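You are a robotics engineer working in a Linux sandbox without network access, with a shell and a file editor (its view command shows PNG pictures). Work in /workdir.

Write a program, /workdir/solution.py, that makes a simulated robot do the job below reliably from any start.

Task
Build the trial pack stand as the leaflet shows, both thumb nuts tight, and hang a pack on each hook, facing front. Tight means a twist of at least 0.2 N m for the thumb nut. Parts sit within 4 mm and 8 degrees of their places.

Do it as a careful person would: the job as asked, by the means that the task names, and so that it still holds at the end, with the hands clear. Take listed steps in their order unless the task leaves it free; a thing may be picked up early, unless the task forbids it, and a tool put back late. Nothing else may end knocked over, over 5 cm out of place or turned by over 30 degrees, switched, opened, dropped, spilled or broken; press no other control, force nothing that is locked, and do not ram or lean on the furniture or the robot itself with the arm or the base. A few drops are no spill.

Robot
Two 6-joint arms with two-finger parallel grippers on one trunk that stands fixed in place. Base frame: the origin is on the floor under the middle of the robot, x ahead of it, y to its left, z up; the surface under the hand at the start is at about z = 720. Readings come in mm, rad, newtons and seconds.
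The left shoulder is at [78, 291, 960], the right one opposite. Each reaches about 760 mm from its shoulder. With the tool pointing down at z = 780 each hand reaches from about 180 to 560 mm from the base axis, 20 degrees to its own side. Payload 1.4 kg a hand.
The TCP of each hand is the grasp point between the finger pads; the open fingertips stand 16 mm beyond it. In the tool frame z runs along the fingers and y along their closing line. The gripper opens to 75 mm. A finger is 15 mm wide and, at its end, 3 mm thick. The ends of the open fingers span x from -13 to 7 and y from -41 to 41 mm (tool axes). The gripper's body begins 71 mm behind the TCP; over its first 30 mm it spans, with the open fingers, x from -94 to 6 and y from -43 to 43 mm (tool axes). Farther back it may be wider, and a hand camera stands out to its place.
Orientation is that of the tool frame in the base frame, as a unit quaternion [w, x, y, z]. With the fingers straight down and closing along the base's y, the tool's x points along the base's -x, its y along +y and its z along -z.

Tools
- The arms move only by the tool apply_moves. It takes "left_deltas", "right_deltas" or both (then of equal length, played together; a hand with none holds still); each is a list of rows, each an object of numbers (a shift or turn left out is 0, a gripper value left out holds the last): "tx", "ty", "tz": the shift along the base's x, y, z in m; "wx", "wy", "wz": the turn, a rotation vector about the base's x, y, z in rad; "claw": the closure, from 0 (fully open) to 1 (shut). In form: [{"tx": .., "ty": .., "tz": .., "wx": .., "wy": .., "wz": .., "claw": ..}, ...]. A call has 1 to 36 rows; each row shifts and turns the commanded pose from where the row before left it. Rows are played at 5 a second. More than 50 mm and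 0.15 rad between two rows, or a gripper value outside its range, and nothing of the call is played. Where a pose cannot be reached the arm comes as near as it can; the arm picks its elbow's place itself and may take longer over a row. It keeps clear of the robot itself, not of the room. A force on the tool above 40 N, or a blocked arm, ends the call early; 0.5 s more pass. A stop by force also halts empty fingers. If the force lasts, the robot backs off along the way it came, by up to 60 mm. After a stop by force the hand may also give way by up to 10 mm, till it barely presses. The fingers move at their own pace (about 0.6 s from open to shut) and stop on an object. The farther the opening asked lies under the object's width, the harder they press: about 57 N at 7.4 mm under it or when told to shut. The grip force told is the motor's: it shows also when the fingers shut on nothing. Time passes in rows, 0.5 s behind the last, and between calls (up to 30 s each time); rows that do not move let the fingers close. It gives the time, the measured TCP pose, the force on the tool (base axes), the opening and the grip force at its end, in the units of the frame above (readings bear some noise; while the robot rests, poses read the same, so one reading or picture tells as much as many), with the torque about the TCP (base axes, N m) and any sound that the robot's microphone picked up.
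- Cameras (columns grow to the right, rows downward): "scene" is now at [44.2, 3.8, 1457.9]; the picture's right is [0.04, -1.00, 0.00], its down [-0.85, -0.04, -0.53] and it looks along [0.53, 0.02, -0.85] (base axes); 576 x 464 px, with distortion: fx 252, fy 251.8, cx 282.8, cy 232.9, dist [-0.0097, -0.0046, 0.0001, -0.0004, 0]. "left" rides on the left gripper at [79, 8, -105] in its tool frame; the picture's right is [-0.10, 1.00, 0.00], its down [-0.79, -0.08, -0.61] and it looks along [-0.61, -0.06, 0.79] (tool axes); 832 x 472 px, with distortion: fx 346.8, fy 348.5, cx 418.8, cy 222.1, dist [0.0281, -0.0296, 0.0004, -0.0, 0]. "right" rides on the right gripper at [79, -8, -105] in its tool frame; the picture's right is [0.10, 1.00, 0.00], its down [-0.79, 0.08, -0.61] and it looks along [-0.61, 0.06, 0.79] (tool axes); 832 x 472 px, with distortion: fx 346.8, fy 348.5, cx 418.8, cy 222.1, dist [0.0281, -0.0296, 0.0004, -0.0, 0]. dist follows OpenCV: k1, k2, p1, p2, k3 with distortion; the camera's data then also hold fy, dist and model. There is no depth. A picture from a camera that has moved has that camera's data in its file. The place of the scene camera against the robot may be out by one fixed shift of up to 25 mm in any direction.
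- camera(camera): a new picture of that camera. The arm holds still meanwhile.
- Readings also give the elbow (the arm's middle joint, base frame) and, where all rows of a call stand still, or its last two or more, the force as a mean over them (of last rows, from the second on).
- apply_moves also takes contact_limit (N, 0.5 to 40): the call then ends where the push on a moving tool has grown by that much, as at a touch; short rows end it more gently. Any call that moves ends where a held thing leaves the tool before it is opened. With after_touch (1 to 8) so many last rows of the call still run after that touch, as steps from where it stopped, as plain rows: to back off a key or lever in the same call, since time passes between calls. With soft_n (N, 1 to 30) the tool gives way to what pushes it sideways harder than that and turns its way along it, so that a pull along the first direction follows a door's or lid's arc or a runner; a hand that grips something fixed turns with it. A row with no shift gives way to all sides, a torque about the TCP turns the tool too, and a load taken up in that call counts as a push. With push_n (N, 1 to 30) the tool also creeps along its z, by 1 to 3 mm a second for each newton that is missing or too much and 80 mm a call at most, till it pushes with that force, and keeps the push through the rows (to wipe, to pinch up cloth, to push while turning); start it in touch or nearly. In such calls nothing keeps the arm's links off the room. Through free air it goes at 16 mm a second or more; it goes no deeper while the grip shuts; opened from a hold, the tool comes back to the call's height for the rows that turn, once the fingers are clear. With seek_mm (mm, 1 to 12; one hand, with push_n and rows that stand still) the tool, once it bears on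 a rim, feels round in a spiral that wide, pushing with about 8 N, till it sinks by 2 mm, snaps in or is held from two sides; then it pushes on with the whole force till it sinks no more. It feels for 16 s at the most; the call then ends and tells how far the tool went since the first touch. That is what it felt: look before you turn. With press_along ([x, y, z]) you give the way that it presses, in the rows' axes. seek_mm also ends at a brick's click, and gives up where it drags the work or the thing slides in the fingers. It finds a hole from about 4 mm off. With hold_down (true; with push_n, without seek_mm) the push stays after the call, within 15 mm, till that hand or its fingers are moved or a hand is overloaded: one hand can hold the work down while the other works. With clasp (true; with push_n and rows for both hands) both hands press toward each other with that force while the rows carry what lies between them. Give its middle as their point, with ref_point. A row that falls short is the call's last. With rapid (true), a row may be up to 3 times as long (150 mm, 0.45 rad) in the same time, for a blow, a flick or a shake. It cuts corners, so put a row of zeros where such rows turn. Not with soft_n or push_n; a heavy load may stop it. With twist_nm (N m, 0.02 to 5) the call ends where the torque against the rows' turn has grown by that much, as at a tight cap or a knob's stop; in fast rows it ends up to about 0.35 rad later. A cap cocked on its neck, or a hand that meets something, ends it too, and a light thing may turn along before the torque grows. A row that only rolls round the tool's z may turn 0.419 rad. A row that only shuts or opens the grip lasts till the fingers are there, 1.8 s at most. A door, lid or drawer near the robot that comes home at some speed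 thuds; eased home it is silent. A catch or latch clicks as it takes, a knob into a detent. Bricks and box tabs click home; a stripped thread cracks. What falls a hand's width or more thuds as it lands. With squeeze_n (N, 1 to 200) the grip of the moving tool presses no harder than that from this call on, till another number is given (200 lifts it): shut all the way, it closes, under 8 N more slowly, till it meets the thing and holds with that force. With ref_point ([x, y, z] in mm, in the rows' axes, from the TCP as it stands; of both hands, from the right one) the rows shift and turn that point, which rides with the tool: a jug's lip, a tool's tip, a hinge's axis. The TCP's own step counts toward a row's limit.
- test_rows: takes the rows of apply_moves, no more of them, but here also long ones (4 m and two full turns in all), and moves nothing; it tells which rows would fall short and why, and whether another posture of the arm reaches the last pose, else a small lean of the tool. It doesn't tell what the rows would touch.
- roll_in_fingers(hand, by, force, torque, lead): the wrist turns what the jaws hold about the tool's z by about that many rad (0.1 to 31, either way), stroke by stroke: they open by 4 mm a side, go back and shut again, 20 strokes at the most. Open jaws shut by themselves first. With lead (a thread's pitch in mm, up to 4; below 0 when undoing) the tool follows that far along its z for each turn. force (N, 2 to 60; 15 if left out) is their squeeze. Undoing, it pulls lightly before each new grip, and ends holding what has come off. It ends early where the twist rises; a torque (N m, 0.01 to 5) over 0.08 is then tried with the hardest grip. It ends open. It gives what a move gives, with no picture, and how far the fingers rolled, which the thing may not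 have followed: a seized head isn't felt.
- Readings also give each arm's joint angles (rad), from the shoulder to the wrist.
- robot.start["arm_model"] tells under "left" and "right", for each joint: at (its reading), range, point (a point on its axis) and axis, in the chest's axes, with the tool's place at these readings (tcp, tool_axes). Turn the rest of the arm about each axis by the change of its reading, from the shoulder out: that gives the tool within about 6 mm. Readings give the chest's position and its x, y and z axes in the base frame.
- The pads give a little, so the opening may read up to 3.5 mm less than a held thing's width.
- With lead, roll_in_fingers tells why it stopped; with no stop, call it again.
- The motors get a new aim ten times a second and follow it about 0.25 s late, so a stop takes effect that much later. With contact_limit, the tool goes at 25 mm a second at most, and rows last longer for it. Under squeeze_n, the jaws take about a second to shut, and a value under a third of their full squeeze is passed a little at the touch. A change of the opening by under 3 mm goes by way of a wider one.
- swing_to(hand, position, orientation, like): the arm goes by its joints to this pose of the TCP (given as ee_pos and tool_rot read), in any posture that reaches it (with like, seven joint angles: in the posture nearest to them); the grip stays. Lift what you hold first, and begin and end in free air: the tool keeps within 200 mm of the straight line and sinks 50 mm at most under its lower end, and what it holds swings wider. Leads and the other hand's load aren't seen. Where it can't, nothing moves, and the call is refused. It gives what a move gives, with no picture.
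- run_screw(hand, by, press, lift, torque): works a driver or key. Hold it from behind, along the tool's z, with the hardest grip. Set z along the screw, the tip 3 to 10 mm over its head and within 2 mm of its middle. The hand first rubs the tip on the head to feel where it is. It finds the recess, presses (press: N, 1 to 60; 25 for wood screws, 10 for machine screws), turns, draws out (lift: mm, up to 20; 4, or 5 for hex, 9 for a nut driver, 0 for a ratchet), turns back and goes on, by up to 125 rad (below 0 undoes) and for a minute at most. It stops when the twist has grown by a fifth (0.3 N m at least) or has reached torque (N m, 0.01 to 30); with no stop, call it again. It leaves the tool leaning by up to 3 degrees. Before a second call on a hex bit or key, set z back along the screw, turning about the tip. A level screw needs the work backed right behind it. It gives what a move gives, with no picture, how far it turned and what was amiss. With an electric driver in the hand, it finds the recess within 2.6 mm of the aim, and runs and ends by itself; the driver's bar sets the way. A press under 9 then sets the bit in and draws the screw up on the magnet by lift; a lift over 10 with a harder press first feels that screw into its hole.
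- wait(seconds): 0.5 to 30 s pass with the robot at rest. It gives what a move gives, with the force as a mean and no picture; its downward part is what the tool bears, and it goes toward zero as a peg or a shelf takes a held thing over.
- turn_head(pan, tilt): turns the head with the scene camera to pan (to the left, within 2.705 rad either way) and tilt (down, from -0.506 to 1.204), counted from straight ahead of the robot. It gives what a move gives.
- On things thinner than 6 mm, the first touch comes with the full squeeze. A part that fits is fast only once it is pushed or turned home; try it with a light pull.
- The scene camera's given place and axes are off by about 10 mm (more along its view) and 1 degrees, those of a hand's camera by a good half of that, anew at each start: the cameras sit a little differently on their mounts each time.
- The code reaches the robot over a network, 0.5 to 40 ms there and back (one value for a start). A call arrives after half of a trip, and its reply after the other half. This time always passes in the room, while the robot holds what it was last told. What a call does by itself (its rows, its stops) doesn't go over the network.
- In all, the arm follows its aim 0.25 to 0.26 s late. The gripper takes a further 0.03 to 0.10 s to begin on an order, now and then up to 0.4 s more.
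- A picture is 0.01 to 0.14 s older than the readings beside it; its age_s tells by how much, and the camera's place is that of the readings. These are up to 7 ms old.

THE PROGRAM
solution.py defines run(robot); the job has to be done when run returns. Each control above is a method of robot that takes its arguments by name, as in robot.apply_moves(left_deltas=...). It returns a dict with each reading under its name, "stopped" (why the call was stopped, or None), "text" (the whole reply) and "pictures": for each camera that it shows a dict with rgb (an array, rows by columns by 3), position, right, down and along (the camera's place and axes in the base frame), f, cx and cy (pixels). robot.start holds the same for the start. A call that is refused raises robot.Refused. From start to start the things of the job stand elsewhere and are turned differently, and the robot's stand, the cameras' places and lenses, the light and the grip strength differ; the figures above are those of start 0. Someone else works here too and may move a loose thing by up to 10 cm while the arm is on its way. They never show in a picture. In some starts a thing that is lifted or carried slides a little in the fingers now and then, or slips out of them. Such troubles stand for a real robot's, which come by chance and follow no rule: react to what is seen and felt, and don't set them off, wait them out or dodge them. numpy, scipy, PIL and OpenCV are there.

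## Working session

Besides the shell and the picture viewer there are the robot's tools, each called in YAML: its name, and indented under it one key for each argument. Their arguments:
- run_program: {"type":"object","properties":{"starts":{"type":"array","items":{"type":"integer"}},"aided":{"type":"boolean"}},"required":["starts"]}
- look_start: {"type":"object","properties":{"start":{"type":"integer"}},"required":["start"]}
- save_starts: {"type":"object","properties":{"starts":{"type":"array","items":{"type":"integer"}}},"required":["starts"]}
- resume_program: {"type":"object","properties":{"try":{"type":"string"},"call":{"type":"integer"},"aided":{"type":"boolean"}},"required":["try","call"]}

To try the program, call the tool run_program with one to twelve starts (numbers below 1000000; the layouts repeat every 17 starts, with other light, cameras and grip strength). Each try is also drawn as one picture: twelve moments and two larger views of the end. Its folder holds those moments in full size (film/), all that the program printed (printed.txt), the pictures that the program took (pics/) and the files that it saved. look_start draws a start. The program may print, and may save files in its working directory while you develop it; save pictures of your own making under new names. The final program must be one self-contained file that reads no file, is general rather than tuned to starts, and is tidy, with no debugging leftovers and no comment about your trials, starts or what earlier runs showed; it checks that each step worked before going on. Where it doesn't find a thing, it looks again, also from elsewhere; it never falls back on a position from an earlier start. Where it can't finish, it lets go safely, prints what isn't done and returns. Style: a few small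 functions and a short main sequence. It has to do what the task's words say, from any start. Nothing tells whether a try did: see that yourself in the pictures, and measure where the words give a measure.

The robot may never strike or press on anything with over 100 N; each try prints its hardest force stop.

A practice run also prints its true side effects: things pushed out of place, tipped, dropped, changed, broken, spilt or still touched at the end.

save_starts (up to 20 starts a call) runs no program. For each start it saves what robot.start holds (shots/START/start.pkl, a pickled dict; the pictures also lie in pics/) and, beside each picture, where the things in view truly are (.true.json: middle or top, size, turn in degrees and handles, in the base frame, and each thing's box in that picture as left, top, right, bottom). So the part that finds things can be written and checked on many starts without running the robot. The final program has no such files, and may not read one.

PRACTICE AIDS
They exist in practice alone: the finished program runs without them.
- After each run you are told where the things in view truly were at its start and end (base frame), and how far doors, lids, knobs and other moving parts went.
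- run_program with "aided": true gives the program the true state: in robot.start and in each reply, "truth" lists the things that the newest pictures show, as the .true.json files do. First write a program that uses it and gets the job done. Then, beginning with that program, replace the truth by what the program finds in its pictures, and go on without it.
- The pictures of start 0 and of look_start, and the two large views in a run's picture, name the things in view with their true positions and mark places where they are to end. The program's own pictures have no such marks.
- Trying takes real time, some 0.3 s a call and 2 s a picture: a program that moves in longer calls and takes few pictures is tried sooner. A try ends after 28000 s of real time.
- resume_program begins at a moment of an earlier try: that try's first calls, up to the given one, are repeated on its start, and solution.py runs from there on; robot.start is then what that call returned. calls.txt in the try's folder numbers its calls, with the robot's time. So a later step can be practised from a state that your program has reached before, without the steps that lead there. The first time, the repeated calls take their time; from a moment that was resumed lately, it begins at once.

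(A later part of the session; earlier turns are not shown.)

```bash
cd /workdir/dev; cat src/h_look.py; cat src/k_fit.py
```

```text
# ---------------------------------------------------------------- looking for things


def alike(rays, sights):
    """A cost for lines of sight that are much like some earlier ones."""
    return sum(4 * np.maximum(0, rays @ sight - 0.6) for sight in sights)


class Eyes(Arms):
    """Takes pictures from where they tell the most, and finds the parts in them."""

    def __init__(self, robot):
        super().__init__(robot)
        self.view = self.scene = None
        self.sure, self.seen, self.missed, self.lost, self.touched = (set() for _ in range(5))

    def picture(self, camera):
        self.view = View(self.robot.camera(camera=camera)['pictures'][camera], camera + ' camera' * (camera in SIDE))
        return self.view

    def calibrate(self, hand):
        """Finds how a camera sits on its hand from the outline of the fingers."""
        view = self.picture(hand)
        self.add(view.camera, Frame(hand, inv(self.reading(hand)) @ view.told), spread(7, 7, 7, 0.6, 0.6, 0.6))
        for ahead in (330, 250, 420, 480, 290):
            for fit, noise in (self.fitted(view, hand) for _ in range(6)):
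                if fit and fit.score > 0.78:
                    return self.absorb(hand, view.camera, fit, noise)
            self.travel(hand, aimed_at((ahead, 250 * SIDE[hand], 980), 0, 10))
            view = self.picture(hand)
        raise Setback('the fingers cannot be made out')

    def look(self, hand, only=KINDS):
        """Takes in a picture from a hand and gives the parts that it shows where they were expected."""
        view = self.picture(hand)
        away = {name: norm(apply(self.relative(name, view.camera)[0], KINDS[name].shape.middle)) for name in self.parts}
        scores = self.observe_all(view, [name for name in away if name in only and away[name] < 400 + KINDS[name].shape.radius])
        self.seen = {name for name, score in scores.items() if (score or 0) >= SEEN - 0.1 * self.askew(name)}
        self.missed = {name for name, score in scores.items() if score is not None} - self.seen
        for name in self.seen:
            if scores[name] > GOOD - 0.04 and away[name] < 320 + KINDS[name].shape.radius:
                self.sure.add(name)
                self.read_face(view, name)
        return self.seen

    def read_face(self, view, name):
        """Notes how far a picture bears out, or belies, which way a part faces."""
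        face, pose = KINDS[name].face, self.relative(name, view.camera)[0]
        slant = unit(inv(pose)[:3, 3]) @ face.normal if face else 0
        if abs(slant) < 0.35:
            return
        points = apply(pose @ (EYE if slant > 0 else face.flip), face.points)
        screens = self.screens(view, [name])
        if view.inside(points).all() and not any(shape.hides(back[:3, 3], apply(back, points), grown).any()
                                                 for shape, back, grown in screens):
            brightness = view.lookup(view.image, view.project(points)).mean(1).reshape(2, -1) + 1
            vote = np.sign(slant) * np.clip(np.log(face.ratio(*brightness)), -0.6, 0.6)
            self.facing[name] = np.clip(self.facing[name] + vote, -1, 1)

    def unread(self, name):
        return bool(KINDS[name].face) and abs(self.facing[name]) < 0.2

    def heed_face(self, name):
        """Turns a part's model round if it has been seen to face the other way."""
        if self.facing[name] < 0:
            self.swap(name, KINDS[name].face.flip)
            self.facing[name] *= -1

    def viewpoints(self, hand, point, dislike, backs=(90, 150, 220), avoid=()):
        """Free poses from which a hand's camera sees a point. dislike rates the lines of sight; avoid lists
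        poses that the other hand is going to take."""
        choices = np.array(list(product(range(-165, 180, 15), (-15, 0, 15, 30, 45, 60), backs)))
        tools = np.array([aimed_at(point, *choice) @ shift(0.42 * choice[2] - 35) for choice in choices])
        angles, eyes = self.joints(hand).reading_for(tools), (tools @ self.frames[hand + ' camera'].local)[:, :3, 3]
        costs = (dislike(unit(point - eyes)) + choices[:, 2] / 250 + 0.4 * self.strain(hand, tools) + 0.6 * angles[:, 4] ** 4
                 + norm((angles - self.joints(hand).angles) * JOINT_REACH, axis=1) / 1000 + self.whims(len(tools)))
        bodies, obstacles = self.bodies(hand, 75), self.obstacles(hand)
        later = [(gripper_shape(round(self.openings[OTHER[hand]]) + 20), pose) for pose in avoid]
        others = [self.angles_for(OTHER[hand], pose) for pose in avoid]
        for index in np.argsort(costs)[:np.isfinite(costs).sum()]:
            ray = np.array([eyes[index], point + 28 * unit(eyes[index] - point)])
            if (not any(shape.hides(apply(inv(pose), ray[0]), apply(inv(pose), ray[1:]))[0] for shape, pose in obstacles)
                    and self.room_at(hand, angles[index], bodies, obstacles + later, others) > 20):
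                yield tools[index]

    def peer(self, hand, point, dislike=lambda sights: 2 * abs(sights[:, 2] + 0.8), **options):
        """Looks at a point from the best viewpoint that can be got to. Gives what is seen, or None."""
        for tool in islice(self.viewpoints(hand, np.array(point, float), dislike, **options), 3):
            with suppress(Blocked):
                self.travel(hand, tool, 75)
                return self.look(hand)

    def free_hands(self, point):
        return [hand for hand in sorted(SIDE, key=lambda hand: -SIDE[hand] * point[1]) if not self.held(hand)]

    def come_close(self, name, sights):
        """Looks at a part from close by and unlike the earlier lines of sight, to which it adds. Gives what is seen, or None."""
        shape, pose = KINDS[name].shape, self.pose(name)
        point, face, steepest = apply(pose, shape.middle), pose[:3, 1] * (name in PACKS), -0.94 if name in PACKS else -1
        dislike = lambda rays: (2 * abs(rays[:, 2] + 0.75) - 3 * abs(rays @ face) + alike(rays, sights)
                                + np.where(rays[:, 2] < steepest, np.inf, 0))
        for hand in self.free_hands(point)[::-1 if len(sights) == 2 else 1]:
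            self.park(OTHER[hand])
            seen = self.peer(hand, point, dislike, backs=(150, 210) if shape.radius > 100 else (90, 150, 220))
            if seen is not None:
                sights.append(unit(point - self.pose(hand + ' camera')[:3, 3]))
                return seen

    def examine(self, name, sights=()):
        """Looks at a part closely, from several sides if need be. Tells whether it is there."""
        sights = list(sights)
        self.sure.discard(name)
        for attempt in range(3):
            seen = self.come_close(name, sights)
            if seen is None or name in self.sure and not self.unread(name) or name not in seen and attempt:
                break
        return name in self.sure

    def spot(self, view, name, odds=None):
        """Takes a part to be where a picture shows it best."""
        found = [(0, None)]
        self.forget(name)
        for score, pose in self.candidates(view, name, self.odds(name) if odds is None else odds):
            fit = self.fitted(view, name, self.suppose(name, pose))[0]
            found += [(fit.score * np.sqrt(score), pose)] if fit and fit.score >= SEEN else []
        self.forget(name)
        return len(found) > 1 and self.adopt(view, name, max(found, key=lambda entry: entry[0])[1])

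    def searches(self, name, odds, head_turn):
        """Pictures to search in: from the head, and from the hands wherever the odds are best and nobody has looked."""
        for turn_ in range(12):
            if turn_ == head_turn:
                self.park(*SIDE)
                views = [self.picture('scene')] * (0 if name in HOOKS else 2)
            else:
                point = GRID.reshape(-1, 3)[cv2.GaussianBlur(odds, (0, 0), 6).argmax()]
                odds = odds * (1 - 0.7 * around(point, 70))
                hand = self.free_hands(point)[0]
                self.park(OTHER[hand])
                views = [] if self.peer(hand, point, backs=(150, 200, 250)) is None else [self.view]
            for view in views:
                odds = odds * np.where(self.in_sight(view, name), 0.25, 1)
                yield view

    def confirm(self, name, odds):
        """Looks from three sides at where a part seems to be, and fits it to all the pictures at once."""
        sights, views = [], []
        for count in range(3):
            if self.come_close(name, sights) is not None:
                views.append(self.keep(self.view, f'view {count}'))
        if not views or not self.resolve(name, views, odds):
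            return False
        for view in views:
            self.read_face(view, name)
        self.sure.add(name)
        return True

    def locate(self, name):
        """Finds a part that is not where it was thought to be, or has not been seen yet."""
        known, shape = name in self.parts, KINDS[name].shape
        odds = self.odds(name, self.pose(name)[:3, 3] if known else None)
        self.forget(name)
        self.sure.discard(name)
        self.fallen |= {name} & self.touched - set(TRAYS)
        for view in self.searches(name, odds, head_turn=int(known)):
            if self.resolve(name, [view], odds) if name in self.fallen else self.spot(view, name, odds):
                there = around(apply(self.pose(name), shape.middle), 25 + shape.radius / 2)
                if self.examine(name) if name in TRAYS else self.confirm(name, 1.0 * (there > 0.1)):
                    return self.lost.discard(name)
                odds = odds * (1 - 0.999 * (there > 0.7))
                self.forget(name)
        raise Setback(f'the {name} cannot be found')

    def find(self, name):
        """Makes sure that a part has been seen from close by."""
        if name in self.lost or name not in self.parts or name not in self.sure and not self.examine(name):
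            self.locate(name)
        if self.unread(name):
            self.examine(name)
        self.heed_face(name)

    def survey(self):
        """Finds the parts from the head, then checks them, and with them the arms, from the hands."""
        for hand in SIDE:
            self.calibrate(hand)
        self.park(*SIDE)
        self.read(self.robot.turn_head(pan=0.0, tilt=1.05))
        self.scene = self.picture('scene')
        self.put('scene', None, self.scene.told, spread(14, 14, 16, 1, 1, 1))
        self.spot(self.scene, 'base')
        if self.spot(self.scene, 'holder'):
            self.fill_holder()
        self.map_room(self.scene)
        for name in ['bar'] + NUTS + PACKS:
            self.spot(self.scene, name)
        for hand, yaw in product(SIDE, (20, 60)):
            self.park(OTHER[hand])
            sight = apply(rz(-yaw * SIDE[hand]), (0.65, 0, -0.75))
            self.peer(hand, self.pose('base')[:3, 3] if 'base' in self.parts else (450, 0, TABLE),
                      lambda rays: -8 * rays @ sight, backs=(150, 210))
        self.map_room(self.scene)

    def take_stock(self):
        """Has every part seen from close by, and gives each hand the nut on its own side."""
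        self.find('holder')
        if POSTS[0] not in self.frames:
            self.fill_holder()
        for name in ['base'] + POSTS + HOOKS + ['bar'] + NUTS + PACKS:
            self.find(name)
        self.map_room(self.scene)
        if self.pose(NUTS[0])[1, 3] < self.pose(NUTS[1])[1, 3]:
            for table in (self.frames, self.slots, self.facing):
                table[NUTS[0]], table[NUTS[1]] = table[NUTS[1]], table[NUTS[0]]

    def fill_holder(self):
        for name, seat in IN_HOLDER.items():
            self.place(name, 'holder', self.pose('holder') @ seat, spread(1.5, 0.7, 0.4, 1, 1, 2))


# ---------------------------------------------------------------- fitting parts together

SEATS = {**{name: ('base', shift(x, SOCKET_Y, PLATE)) for name, x in zip(POSTS, (-SOCKET_X, SOCKET_X))},
         'bar': ('base', shift(0, SOCKET_Y, PLATE + SHOULDER)),
         **{name: (post, shift(0, 0, SHOULDER + BAR_HEIGHT)) for name, post in zip(NUTS, POSTS)},
         **{name: ('bar', shift(x, 0, BAR_HEIGHT)) for name, x in zip(HOOKS, (-HOOK_PITCH, 0, HOOK_PITCH))},
         **{name: (hook, shift(0, -30, ROD_Z + 3.3 - HOLE_TOP)) for name, hook in zip(PACKS, HOOKS)}}
ENTRIES = {**dict.fromkeys(POSTS + ['bar'], shift(0, 0, 42)), **dict.fromkeys(NUTS, shift(0, 0, 18)),
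           **dict.fromkeys(HOOKS, shift(0, 0, 32)), **dict.fromkeys(PACKS, shift(0, -45, 8))}
ASIDE = [(0, 0), (0, 0), (0, 0), (1, 0), (-1, 0), (0, 1), (0, -1), (0, 0), (1, 1), (-1, -1), (1, -1), (-1, 1)]
NUT_OPENING, SNUG, TIGHT = 43, 0.15, 0.27

# A point of a held part, the point of another part that it has to meet, and how the held part leans meanwhile.
Mate = namedtuple('Mate', 'name point target mouth lean', defaults=[EYE])


def finished(name, base):
    """The pose that a part has in the finished stand."""
    return base if name == 'base' else finished(SEATS[name][0], base) @ SEATS[name][1]


def stand_before(name, base):
    """The shapes and poses of the parts that are fitted before one."""
    return [(KINDS[part].shape, finished(part, base)) for part in takewhile(lambda part: part != name, SEATS)]


def seated(name):
    return Mate(name, (0, 0, 0), SEATS[name][0], SEATS[name][1][:3, 3])


class Fitter(Hands):
    """Leads a held part into its seat; where there is little play, the other hand's camera watches."""

    def offset(self, name):
        return inv(self.seat(name)) @ self.pose(name)

    def locate(self, name):
        """A part that got lost over its seat may be in it after all."""
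        if name in SEATS and name in self.parts and norm(self.offset(name)[:2, 3]) < 30:
            self.place(name, SEATS[name][0], self.seat(name), spread(1.5, 4 if name in PACKS else 1.5, 3, 2, 2, 2), self.seat(name))
            if self.examine(name):
                return self.lost.discard(name)
        super().locate(name)

    def apart(self, mate):
        """Where the held point is against the one it has to meet, in the seat's axes."""
        way = apply(self.pose(mate.name), mate.point) - apply(self.pose(mate.target), mate.mouth)
        return way @ self.seat(mate.name)[:3, :3]

    def doubt(self, mate):
        """The level direction in which a mate is least well known, and the deviation in it."""
        carry = self.pose(mate.name)[:2, :3] @ adjoint(shift(*-np.array(mate.point)))[:3]
        variances, directions = np.linalg.eigh(carry @ self.relative(mate.name, mate.target)[1] @ carry.T)
        return np.r_[directions[:, 1], 0], np.sqrt(variances[1])

    def present(self, hand):
        """Holds a part before its seat and makes sure that the stand is still where it was."""
        name = self.held(hand)
        self.travel(hand, self.tool_for(hand, self.seat(name) @ shift(*15 * unit(ENTRIES[name][:3, 3])) @ ENTRIES[name]))
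        self.check_load(hand)
        if 'base' in self.missed and not self.seen & set(self.family('base')):
            self.sure.discard('base')
            raise Setback('the base is not where it was')

    def bring(self, name):
        hand = self.fetch(name)
        self.present(hand)
        return hand

    def watch(self, hand, mate):
        """Has the other hand look at a mate from the side, across the direction that is least well known."""
        witness, home = OTHER[hand], self.tool_for(hand, self.seat(mate.name))
        before, in_vain = np.inf, []
        for tries_left in reversed(range(5)):
            point, (axis, deviation) = apply(self.pose(mate.target), mate.mouth), self.doubt(mate)
            if self.watched == mate[:4] and not (0.7 < deviation < 0.85 * before and tries_left > 1):
                break
            before = deviation if self.watched else np.inf
            self.allow_slide(hand, *((0.05, 0.15) if self.watched else (2.5, 1.5)), 6)
            seen = self.peer(witness, point, lambda rays: 3 * abs(rays[:, 2] + 0.4) + 5 * (rays @ axis) ** 2 + alike(rays, in_vain),
                             backs=(50, 80, 120, 170, 220, 270), avoid=[home, home @ shift(0, 0, -STANDOFF)])
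            if seen is None:
                break
            self.watched = mate[:4] if seen & {mate.target, 'base'} else None
            if not self.watched:
                in_vain.append(unit(point - self.pose(witness + ' camera')[:3, 3]))
                if len(in_vain) > 1 or not tries_left:
                    self.sure.discard('base')
                    raise Setback(f'the seat of the {mate.name} is not to be seen')
            elif mate.name not in seen:
                self.check_load(hand)
        if self.meets_robot(hand, [self.miss(hand, home)]):
            self.withdraw(witness, 40)

    def glance(self, hand, askew=0.1, both=True):
        """Takes in a picture from the watching hand, if there is one, and one from the holding hand."""
        name = self.held(hand)
        stand = [name, *(self.family('base') if name in HOOKS + PACKS else ['base', 'bar', *POSTS])]
        self.allow_slide(hand, askew, 3 * askew, 2)
        seen = self.look(OTHER[hand] if self.watched else hand, stand)
        if name not in seen and not self.check_load(hand) and name not in self.look(OTHER[hand], stand):
            raise Setback(f'the {name} cannot be made out in the hand')
        if name in seen and both and self.watched:
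            self.look(hand, stand)

    def steer(self, hand, mate, way, gain, **options):
        """Moves the held point by a way in the seat's axes, and turns the part about it if it is well out of line."""
        seat, point = self.seat(mate.name), apply(self.pose(mate.name), mate.point)
        askew = between(self.pose(mate.name), seat @ mate.lean)[3:]
        askew *= gain * max(0, 1 - 0.6 * DEG / norm(askew))
        goal = shift(*point + seat[:3, :3] @ way) @ twist(np.r_[0, 0, 0, askew]) @ shift(*-point) @ self.pose(hand)
        self.insist(self.play(hand, [self.miss(hand, goal)], **options))

    def lead(self, hand, mate, place, tolerance=1.0):
        """Takes the held point to a place against the other one."""
        for gain in (0.9, 0.7, 0.7, 0.7):
            if norm(place - self.apart(mate)) > tolerance:
                self.steer(hand, mate, gain * (place - self.apart(mate)), gain, pace=8)

    def sink(self, hand, mate, height, aside=(0, 0), gain=0.5, press=7.0):
        """Lowers the held point to a height in even steps, which keep the joints' friction steady.
        Ends early when the hand trails its command by press mm; gives how far it trails."""
        behind = 0.0
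        while (apart := self.apart(mate))[2] > height + 1.5 and behind < press:
            self.steer(hand, mate, np.r_[gain * (aside - apart[:2]), -3.5], gain)
            behind += 3.5 + self.apart(mate)[2] - apart[2]
        return max(0, behind)

    def engage(self, hand, mate, lift=18.0, depth=3.5, alone=0):
        """Gets the held point past the mouth. If it bears on a rim instead, the hand lifts it and tries again.
        So many tries are made alone before the other hand comes to watch. Gives how far the hand trails."""
        for attempt, aside in enumerate(ASIDE):
            if attempt >= alone:
                self.watch(hand, mate)
            self.sink(hand, mate, 6, aside, gain=0.7, press=20)
            self.glance(hand)
            behind = self.sink(hand, mate, -3.5 - depth, aside)
            self.glance(hand, 0.4, both=False)
            if self.apart(mate)[2] < -depth:
                return behind
            if mate.target in POSTS:
                self.loosen(mate.target, spread(0, 0, 0, 0.5, 0.5, 0))
            self.steer(hand, mate, (*aside, lift + behind) - self.apart(mate), 1, pace=8)
            self.glance(hand, 0.3)
        raise Setback(f'the {mate.name} does not go into its seat')

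    def release(self, hand, play):
        """Lets a part go in its seat, where it has some play, and checks that it stays there."""
        name, witness = self.held(hand), self.watched and OTHER[hand]
        self.place(name, SEATS[name][0], self.seat(name), play, self.seat(name))
        self.let_go(hand, self.grips[hand])
        self.watched = None
        if name not in self.look(hand) | (self.look(witness) if witness else set()) and not self.examine(name):
            self.lose(name)
            raise Setback(f'the {name} has not stayed in its seat')

    def fit_post(self, name):
        hand = self.bring(name)
        self.engage(hand, seated(name)._replace(mouth=(*SEATS[name][1][:2, 3], SOCKET_TOP)))
        self.sink(hand, seated(name), 3)
        self.release(hand, spread(0.4, 0.4, 3, 0.7, 0.7, 1.5))

    def fit_bar(self, name):
        """Sets one eye over its stud, then the other."""
        hand = self.bring(name)
        eyes = [Mate(name, (x, 0, 0), post, (0, 0, STUD_TOP)) for x, post in zip((-SOCKET_X, SOCKET_X), POSTS)]
        eyes.sort(key=lambda eye: -norm(apply(self.frames[name].local, eye.point)))
        for _ in range(4):
            waiting = [eye for eye in eyes if self.apart(eye)[2] > -2.5]
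            if waiting:
                lean = ry(np.sign(waiting[0].point[0]) * (4 if waiting == eyes else -3))
                self.engage(hand, waiting[0]._replace(lean=lean), 18 if waiting == eyes else 8)
        self.sink(hand, seated(name), 2, gain=0.7)
        self.glance(hand)
        self.release(hand, spread(2, 2, 3, 1.5, 1, 1))

    def sweep(self, hand, name, *tools):
        """For some tool poses in the frame of a nut's seat, joint angles that take them clockwise round the stud."""
        seat = finished(name, self.pose('base'))
        angles = np.array([[self.angles_for(hand, seat @ rz(yaw) @ tool) for yaw in range(0, 360, 8)] for tool in tools])
        angles = angles[:, np.argsort(angles[0, :, 5])]
        within = ((leeway(angles) > 0.04) & (abs(angles[..., 5]) < 1.98) & (angles[..., 2] > ELBOW_BEND + 17 * DEG)).all(0)
        runs = np.flatnonzero(np.diff(np.r_[0, within, 0])).reshape(-1, 2)
        if np.ptp(runs, axis=1).max(initial=0) < 4:
            raise Setback(f'the {name} cannot be turned where the base stands')
        return angles[:, slice(*max(runs, key=np.ptp))]

    def roll(self, hand, path, **options):
        """Runs through the part of a sweep that lies ahead of the wrist."""
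        ahead = (path[:, 5] - self.joints(hand).angles[5]) * (path[-1, 5] - path[0, 5]) > 0
        return self.follow(hand, path[ahead] if ahead.any() else path[-1:], **options)

    def start_nut(self, name):
        """Sets a nut on its stud and gives it its first turn before letting go."""
        hand = self.fetch(name)
        before_seat = shift(0, 0, 15) @ ENTRIES[name] @ inv(self.frames[name].local)
        start = self.joints(hand).true_pose(self.sweep(hand, name, before_seat)[0, 1])
        self.swap(name, rz(flat(inv(start @ self.frames[name].local) @ self.seat(name))[2]))
        self.present(hand)
        behind = self.engage(hand, seated(name)._replace(mouth=(0, 0, STUD_TOP)), 12, 1.2)
        self.watched = None
        self.park(OTHER[hand])
        self.roll(hand, self.sweep(hand, name, shift(0, 0, 5) @ inv(self.frames[name].local))[0], twist_nm=SNUG)
        self.place(name, SEATS[name][0], self.seat(name) @ shift(0, 0, 5.5), spread(0.3, 0.3, 1.5, 1, 1, 1))
        self.play(hand, [[0, 0, behind, 0, 0, 0]])

    def reach_nut(self, hand, name):
        """Gets a hand to a nut that is already on its stud."""
        if not self.examine(name):
            self.lose(name)
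            raise Setback(f'the {name} has come off')
        self.park(OTHER[hand])
        sweep = self.sweep(hand, name, aimed_at((0, 0, 55), 0, 0))[0]
        self.travel(hand, self.joints(hand).true_pose(sweep[sweep[:, 2].argmax()]), NUT_OPENING)
        self.look(hand)

    def regrip_nut(self, hand, name):
        """Lets a nut go, turns back above it and grips it anew. Gives the sweep for the next stroke."""
        over = lambda height: aimed_at((0, 0, np.clip(self.offset(name)[2, 3], 0, 6) + height), 0, 0)
        self.jaws(hand, NUT_OPENING)
        self.insist(self.roll(hand, self.sweep(hand, name, over(30))[0, ::-1]))
        self.loosen(name, spread(0, 0, 0.7, 0, 0, 0))
        self.look(hand)
        path = self.sweep(hand, name, over(20.5), over(30))[0]
        self.glide(hand, self.joints(hand).true_pose(path[0]), tolerance=1.8, rounds=3)
        self.jaws(hand, 0, squeeze_n=200)
        if abs(self.openings[hand] - 26) > 3:
            raise Setback(f'the fingers did not close on the {name} as they should')
        return path

    def twist_read(self, hand):
        return self.reply[hand + '_wrist_torque'][2]

    def twist_on(self, hand, wanted):
        """Turns on in small steps until the wrist's torque reads as wanted; gives the highest reading."""
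        highest = 0.0
        for _ in range(14):
            if highest < wanted:
                self.play(hand, [[0, 0, 0, 0, 0, -2.5 * DEG]])
                highest = max(highest, self.twist_read(hand))
        return highest

    def fit_nut(self, name):
        """Turns a nut down stroke by stroke till it stops the hand, then measures the twist that it takes."""
        hand, stopped, turned, twist_borne, friction = NUT_HANDS[name], None, 0.0, 0.0, [0.12]
        if self.frames[name].parent == SEATS[name][0]:
            self.reach_nut(hand, name)
        else:
            self.start_nut(name)
        while turned < 20 * np.pi:
            path, idle = self.regrip_nut(hand, name), np.median(friction)
            if stopped and (twist_borne := self.twist_on(hand, idle + TIGHT + 0.07) - idle) > TIGHT:
                break
            stopped = self.roll(hand, path, twist_nm=SNUG) or self.twist_read(hand) > idle + SNUG
            friction += [] if stopped else [self.twist_read(hand)]
            turned += np.ptp(path[:, 5])
        self.jaws(hand, NUT_OPENING)
        self.withdraw(hand, 40)
        self.look(hand)
        if twist_borne <= TIGHT or self.offset(name)[2, 3] > 2.5:
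            raise Setback(f'the {name} has not come tight')
        print(f'The {name} is tight: it bears {twist_borne:.2f} N m.')
        self.tight.add(name)

    def fit_hook(self, name):
        """Sets a hook over the bar and pushes it down between its stops."""
        hand = self.bring(name)
        self.engage(hand, seated(name)._replace(point=(0, 0, -19)), alone=2)
        self.sink(hand, seated(name), -8, press=10)
        self.glance(hand, 0.4)
        self.release(hand, spread(1.5, 0.3, 1.5, 2, 2, 1))

    def fit_pack(self, name):
        """Leads the hole in a pack's tab over the raised tip of the rod and on to the rod's middle."""
        hand, hole = self.bring(name), Mate(name, (0, 0, 80), SEATS[name][0], ROD_TIP)
        for place in ((0, -14, 0), (0, -6, 0), (0, 4, -1.5), (0, 13, -5)):
            self.lead(hand, hole, place)
            self.glance(hand, 0.3)
        if self.apart(hole)[1] < 7:
            raise Setback(f'the rod has missed the hole of the {name}')
        self.lead(hand, seated(name), (0, 0, 4), 1.5)
        self.lead(hand, seated(name), (0, 0, 0.5), 1.5)
        self.glance(hand, 0.3)
        self.release(hand, spread(1.5, 4, 1, 4, 3, 4))
```

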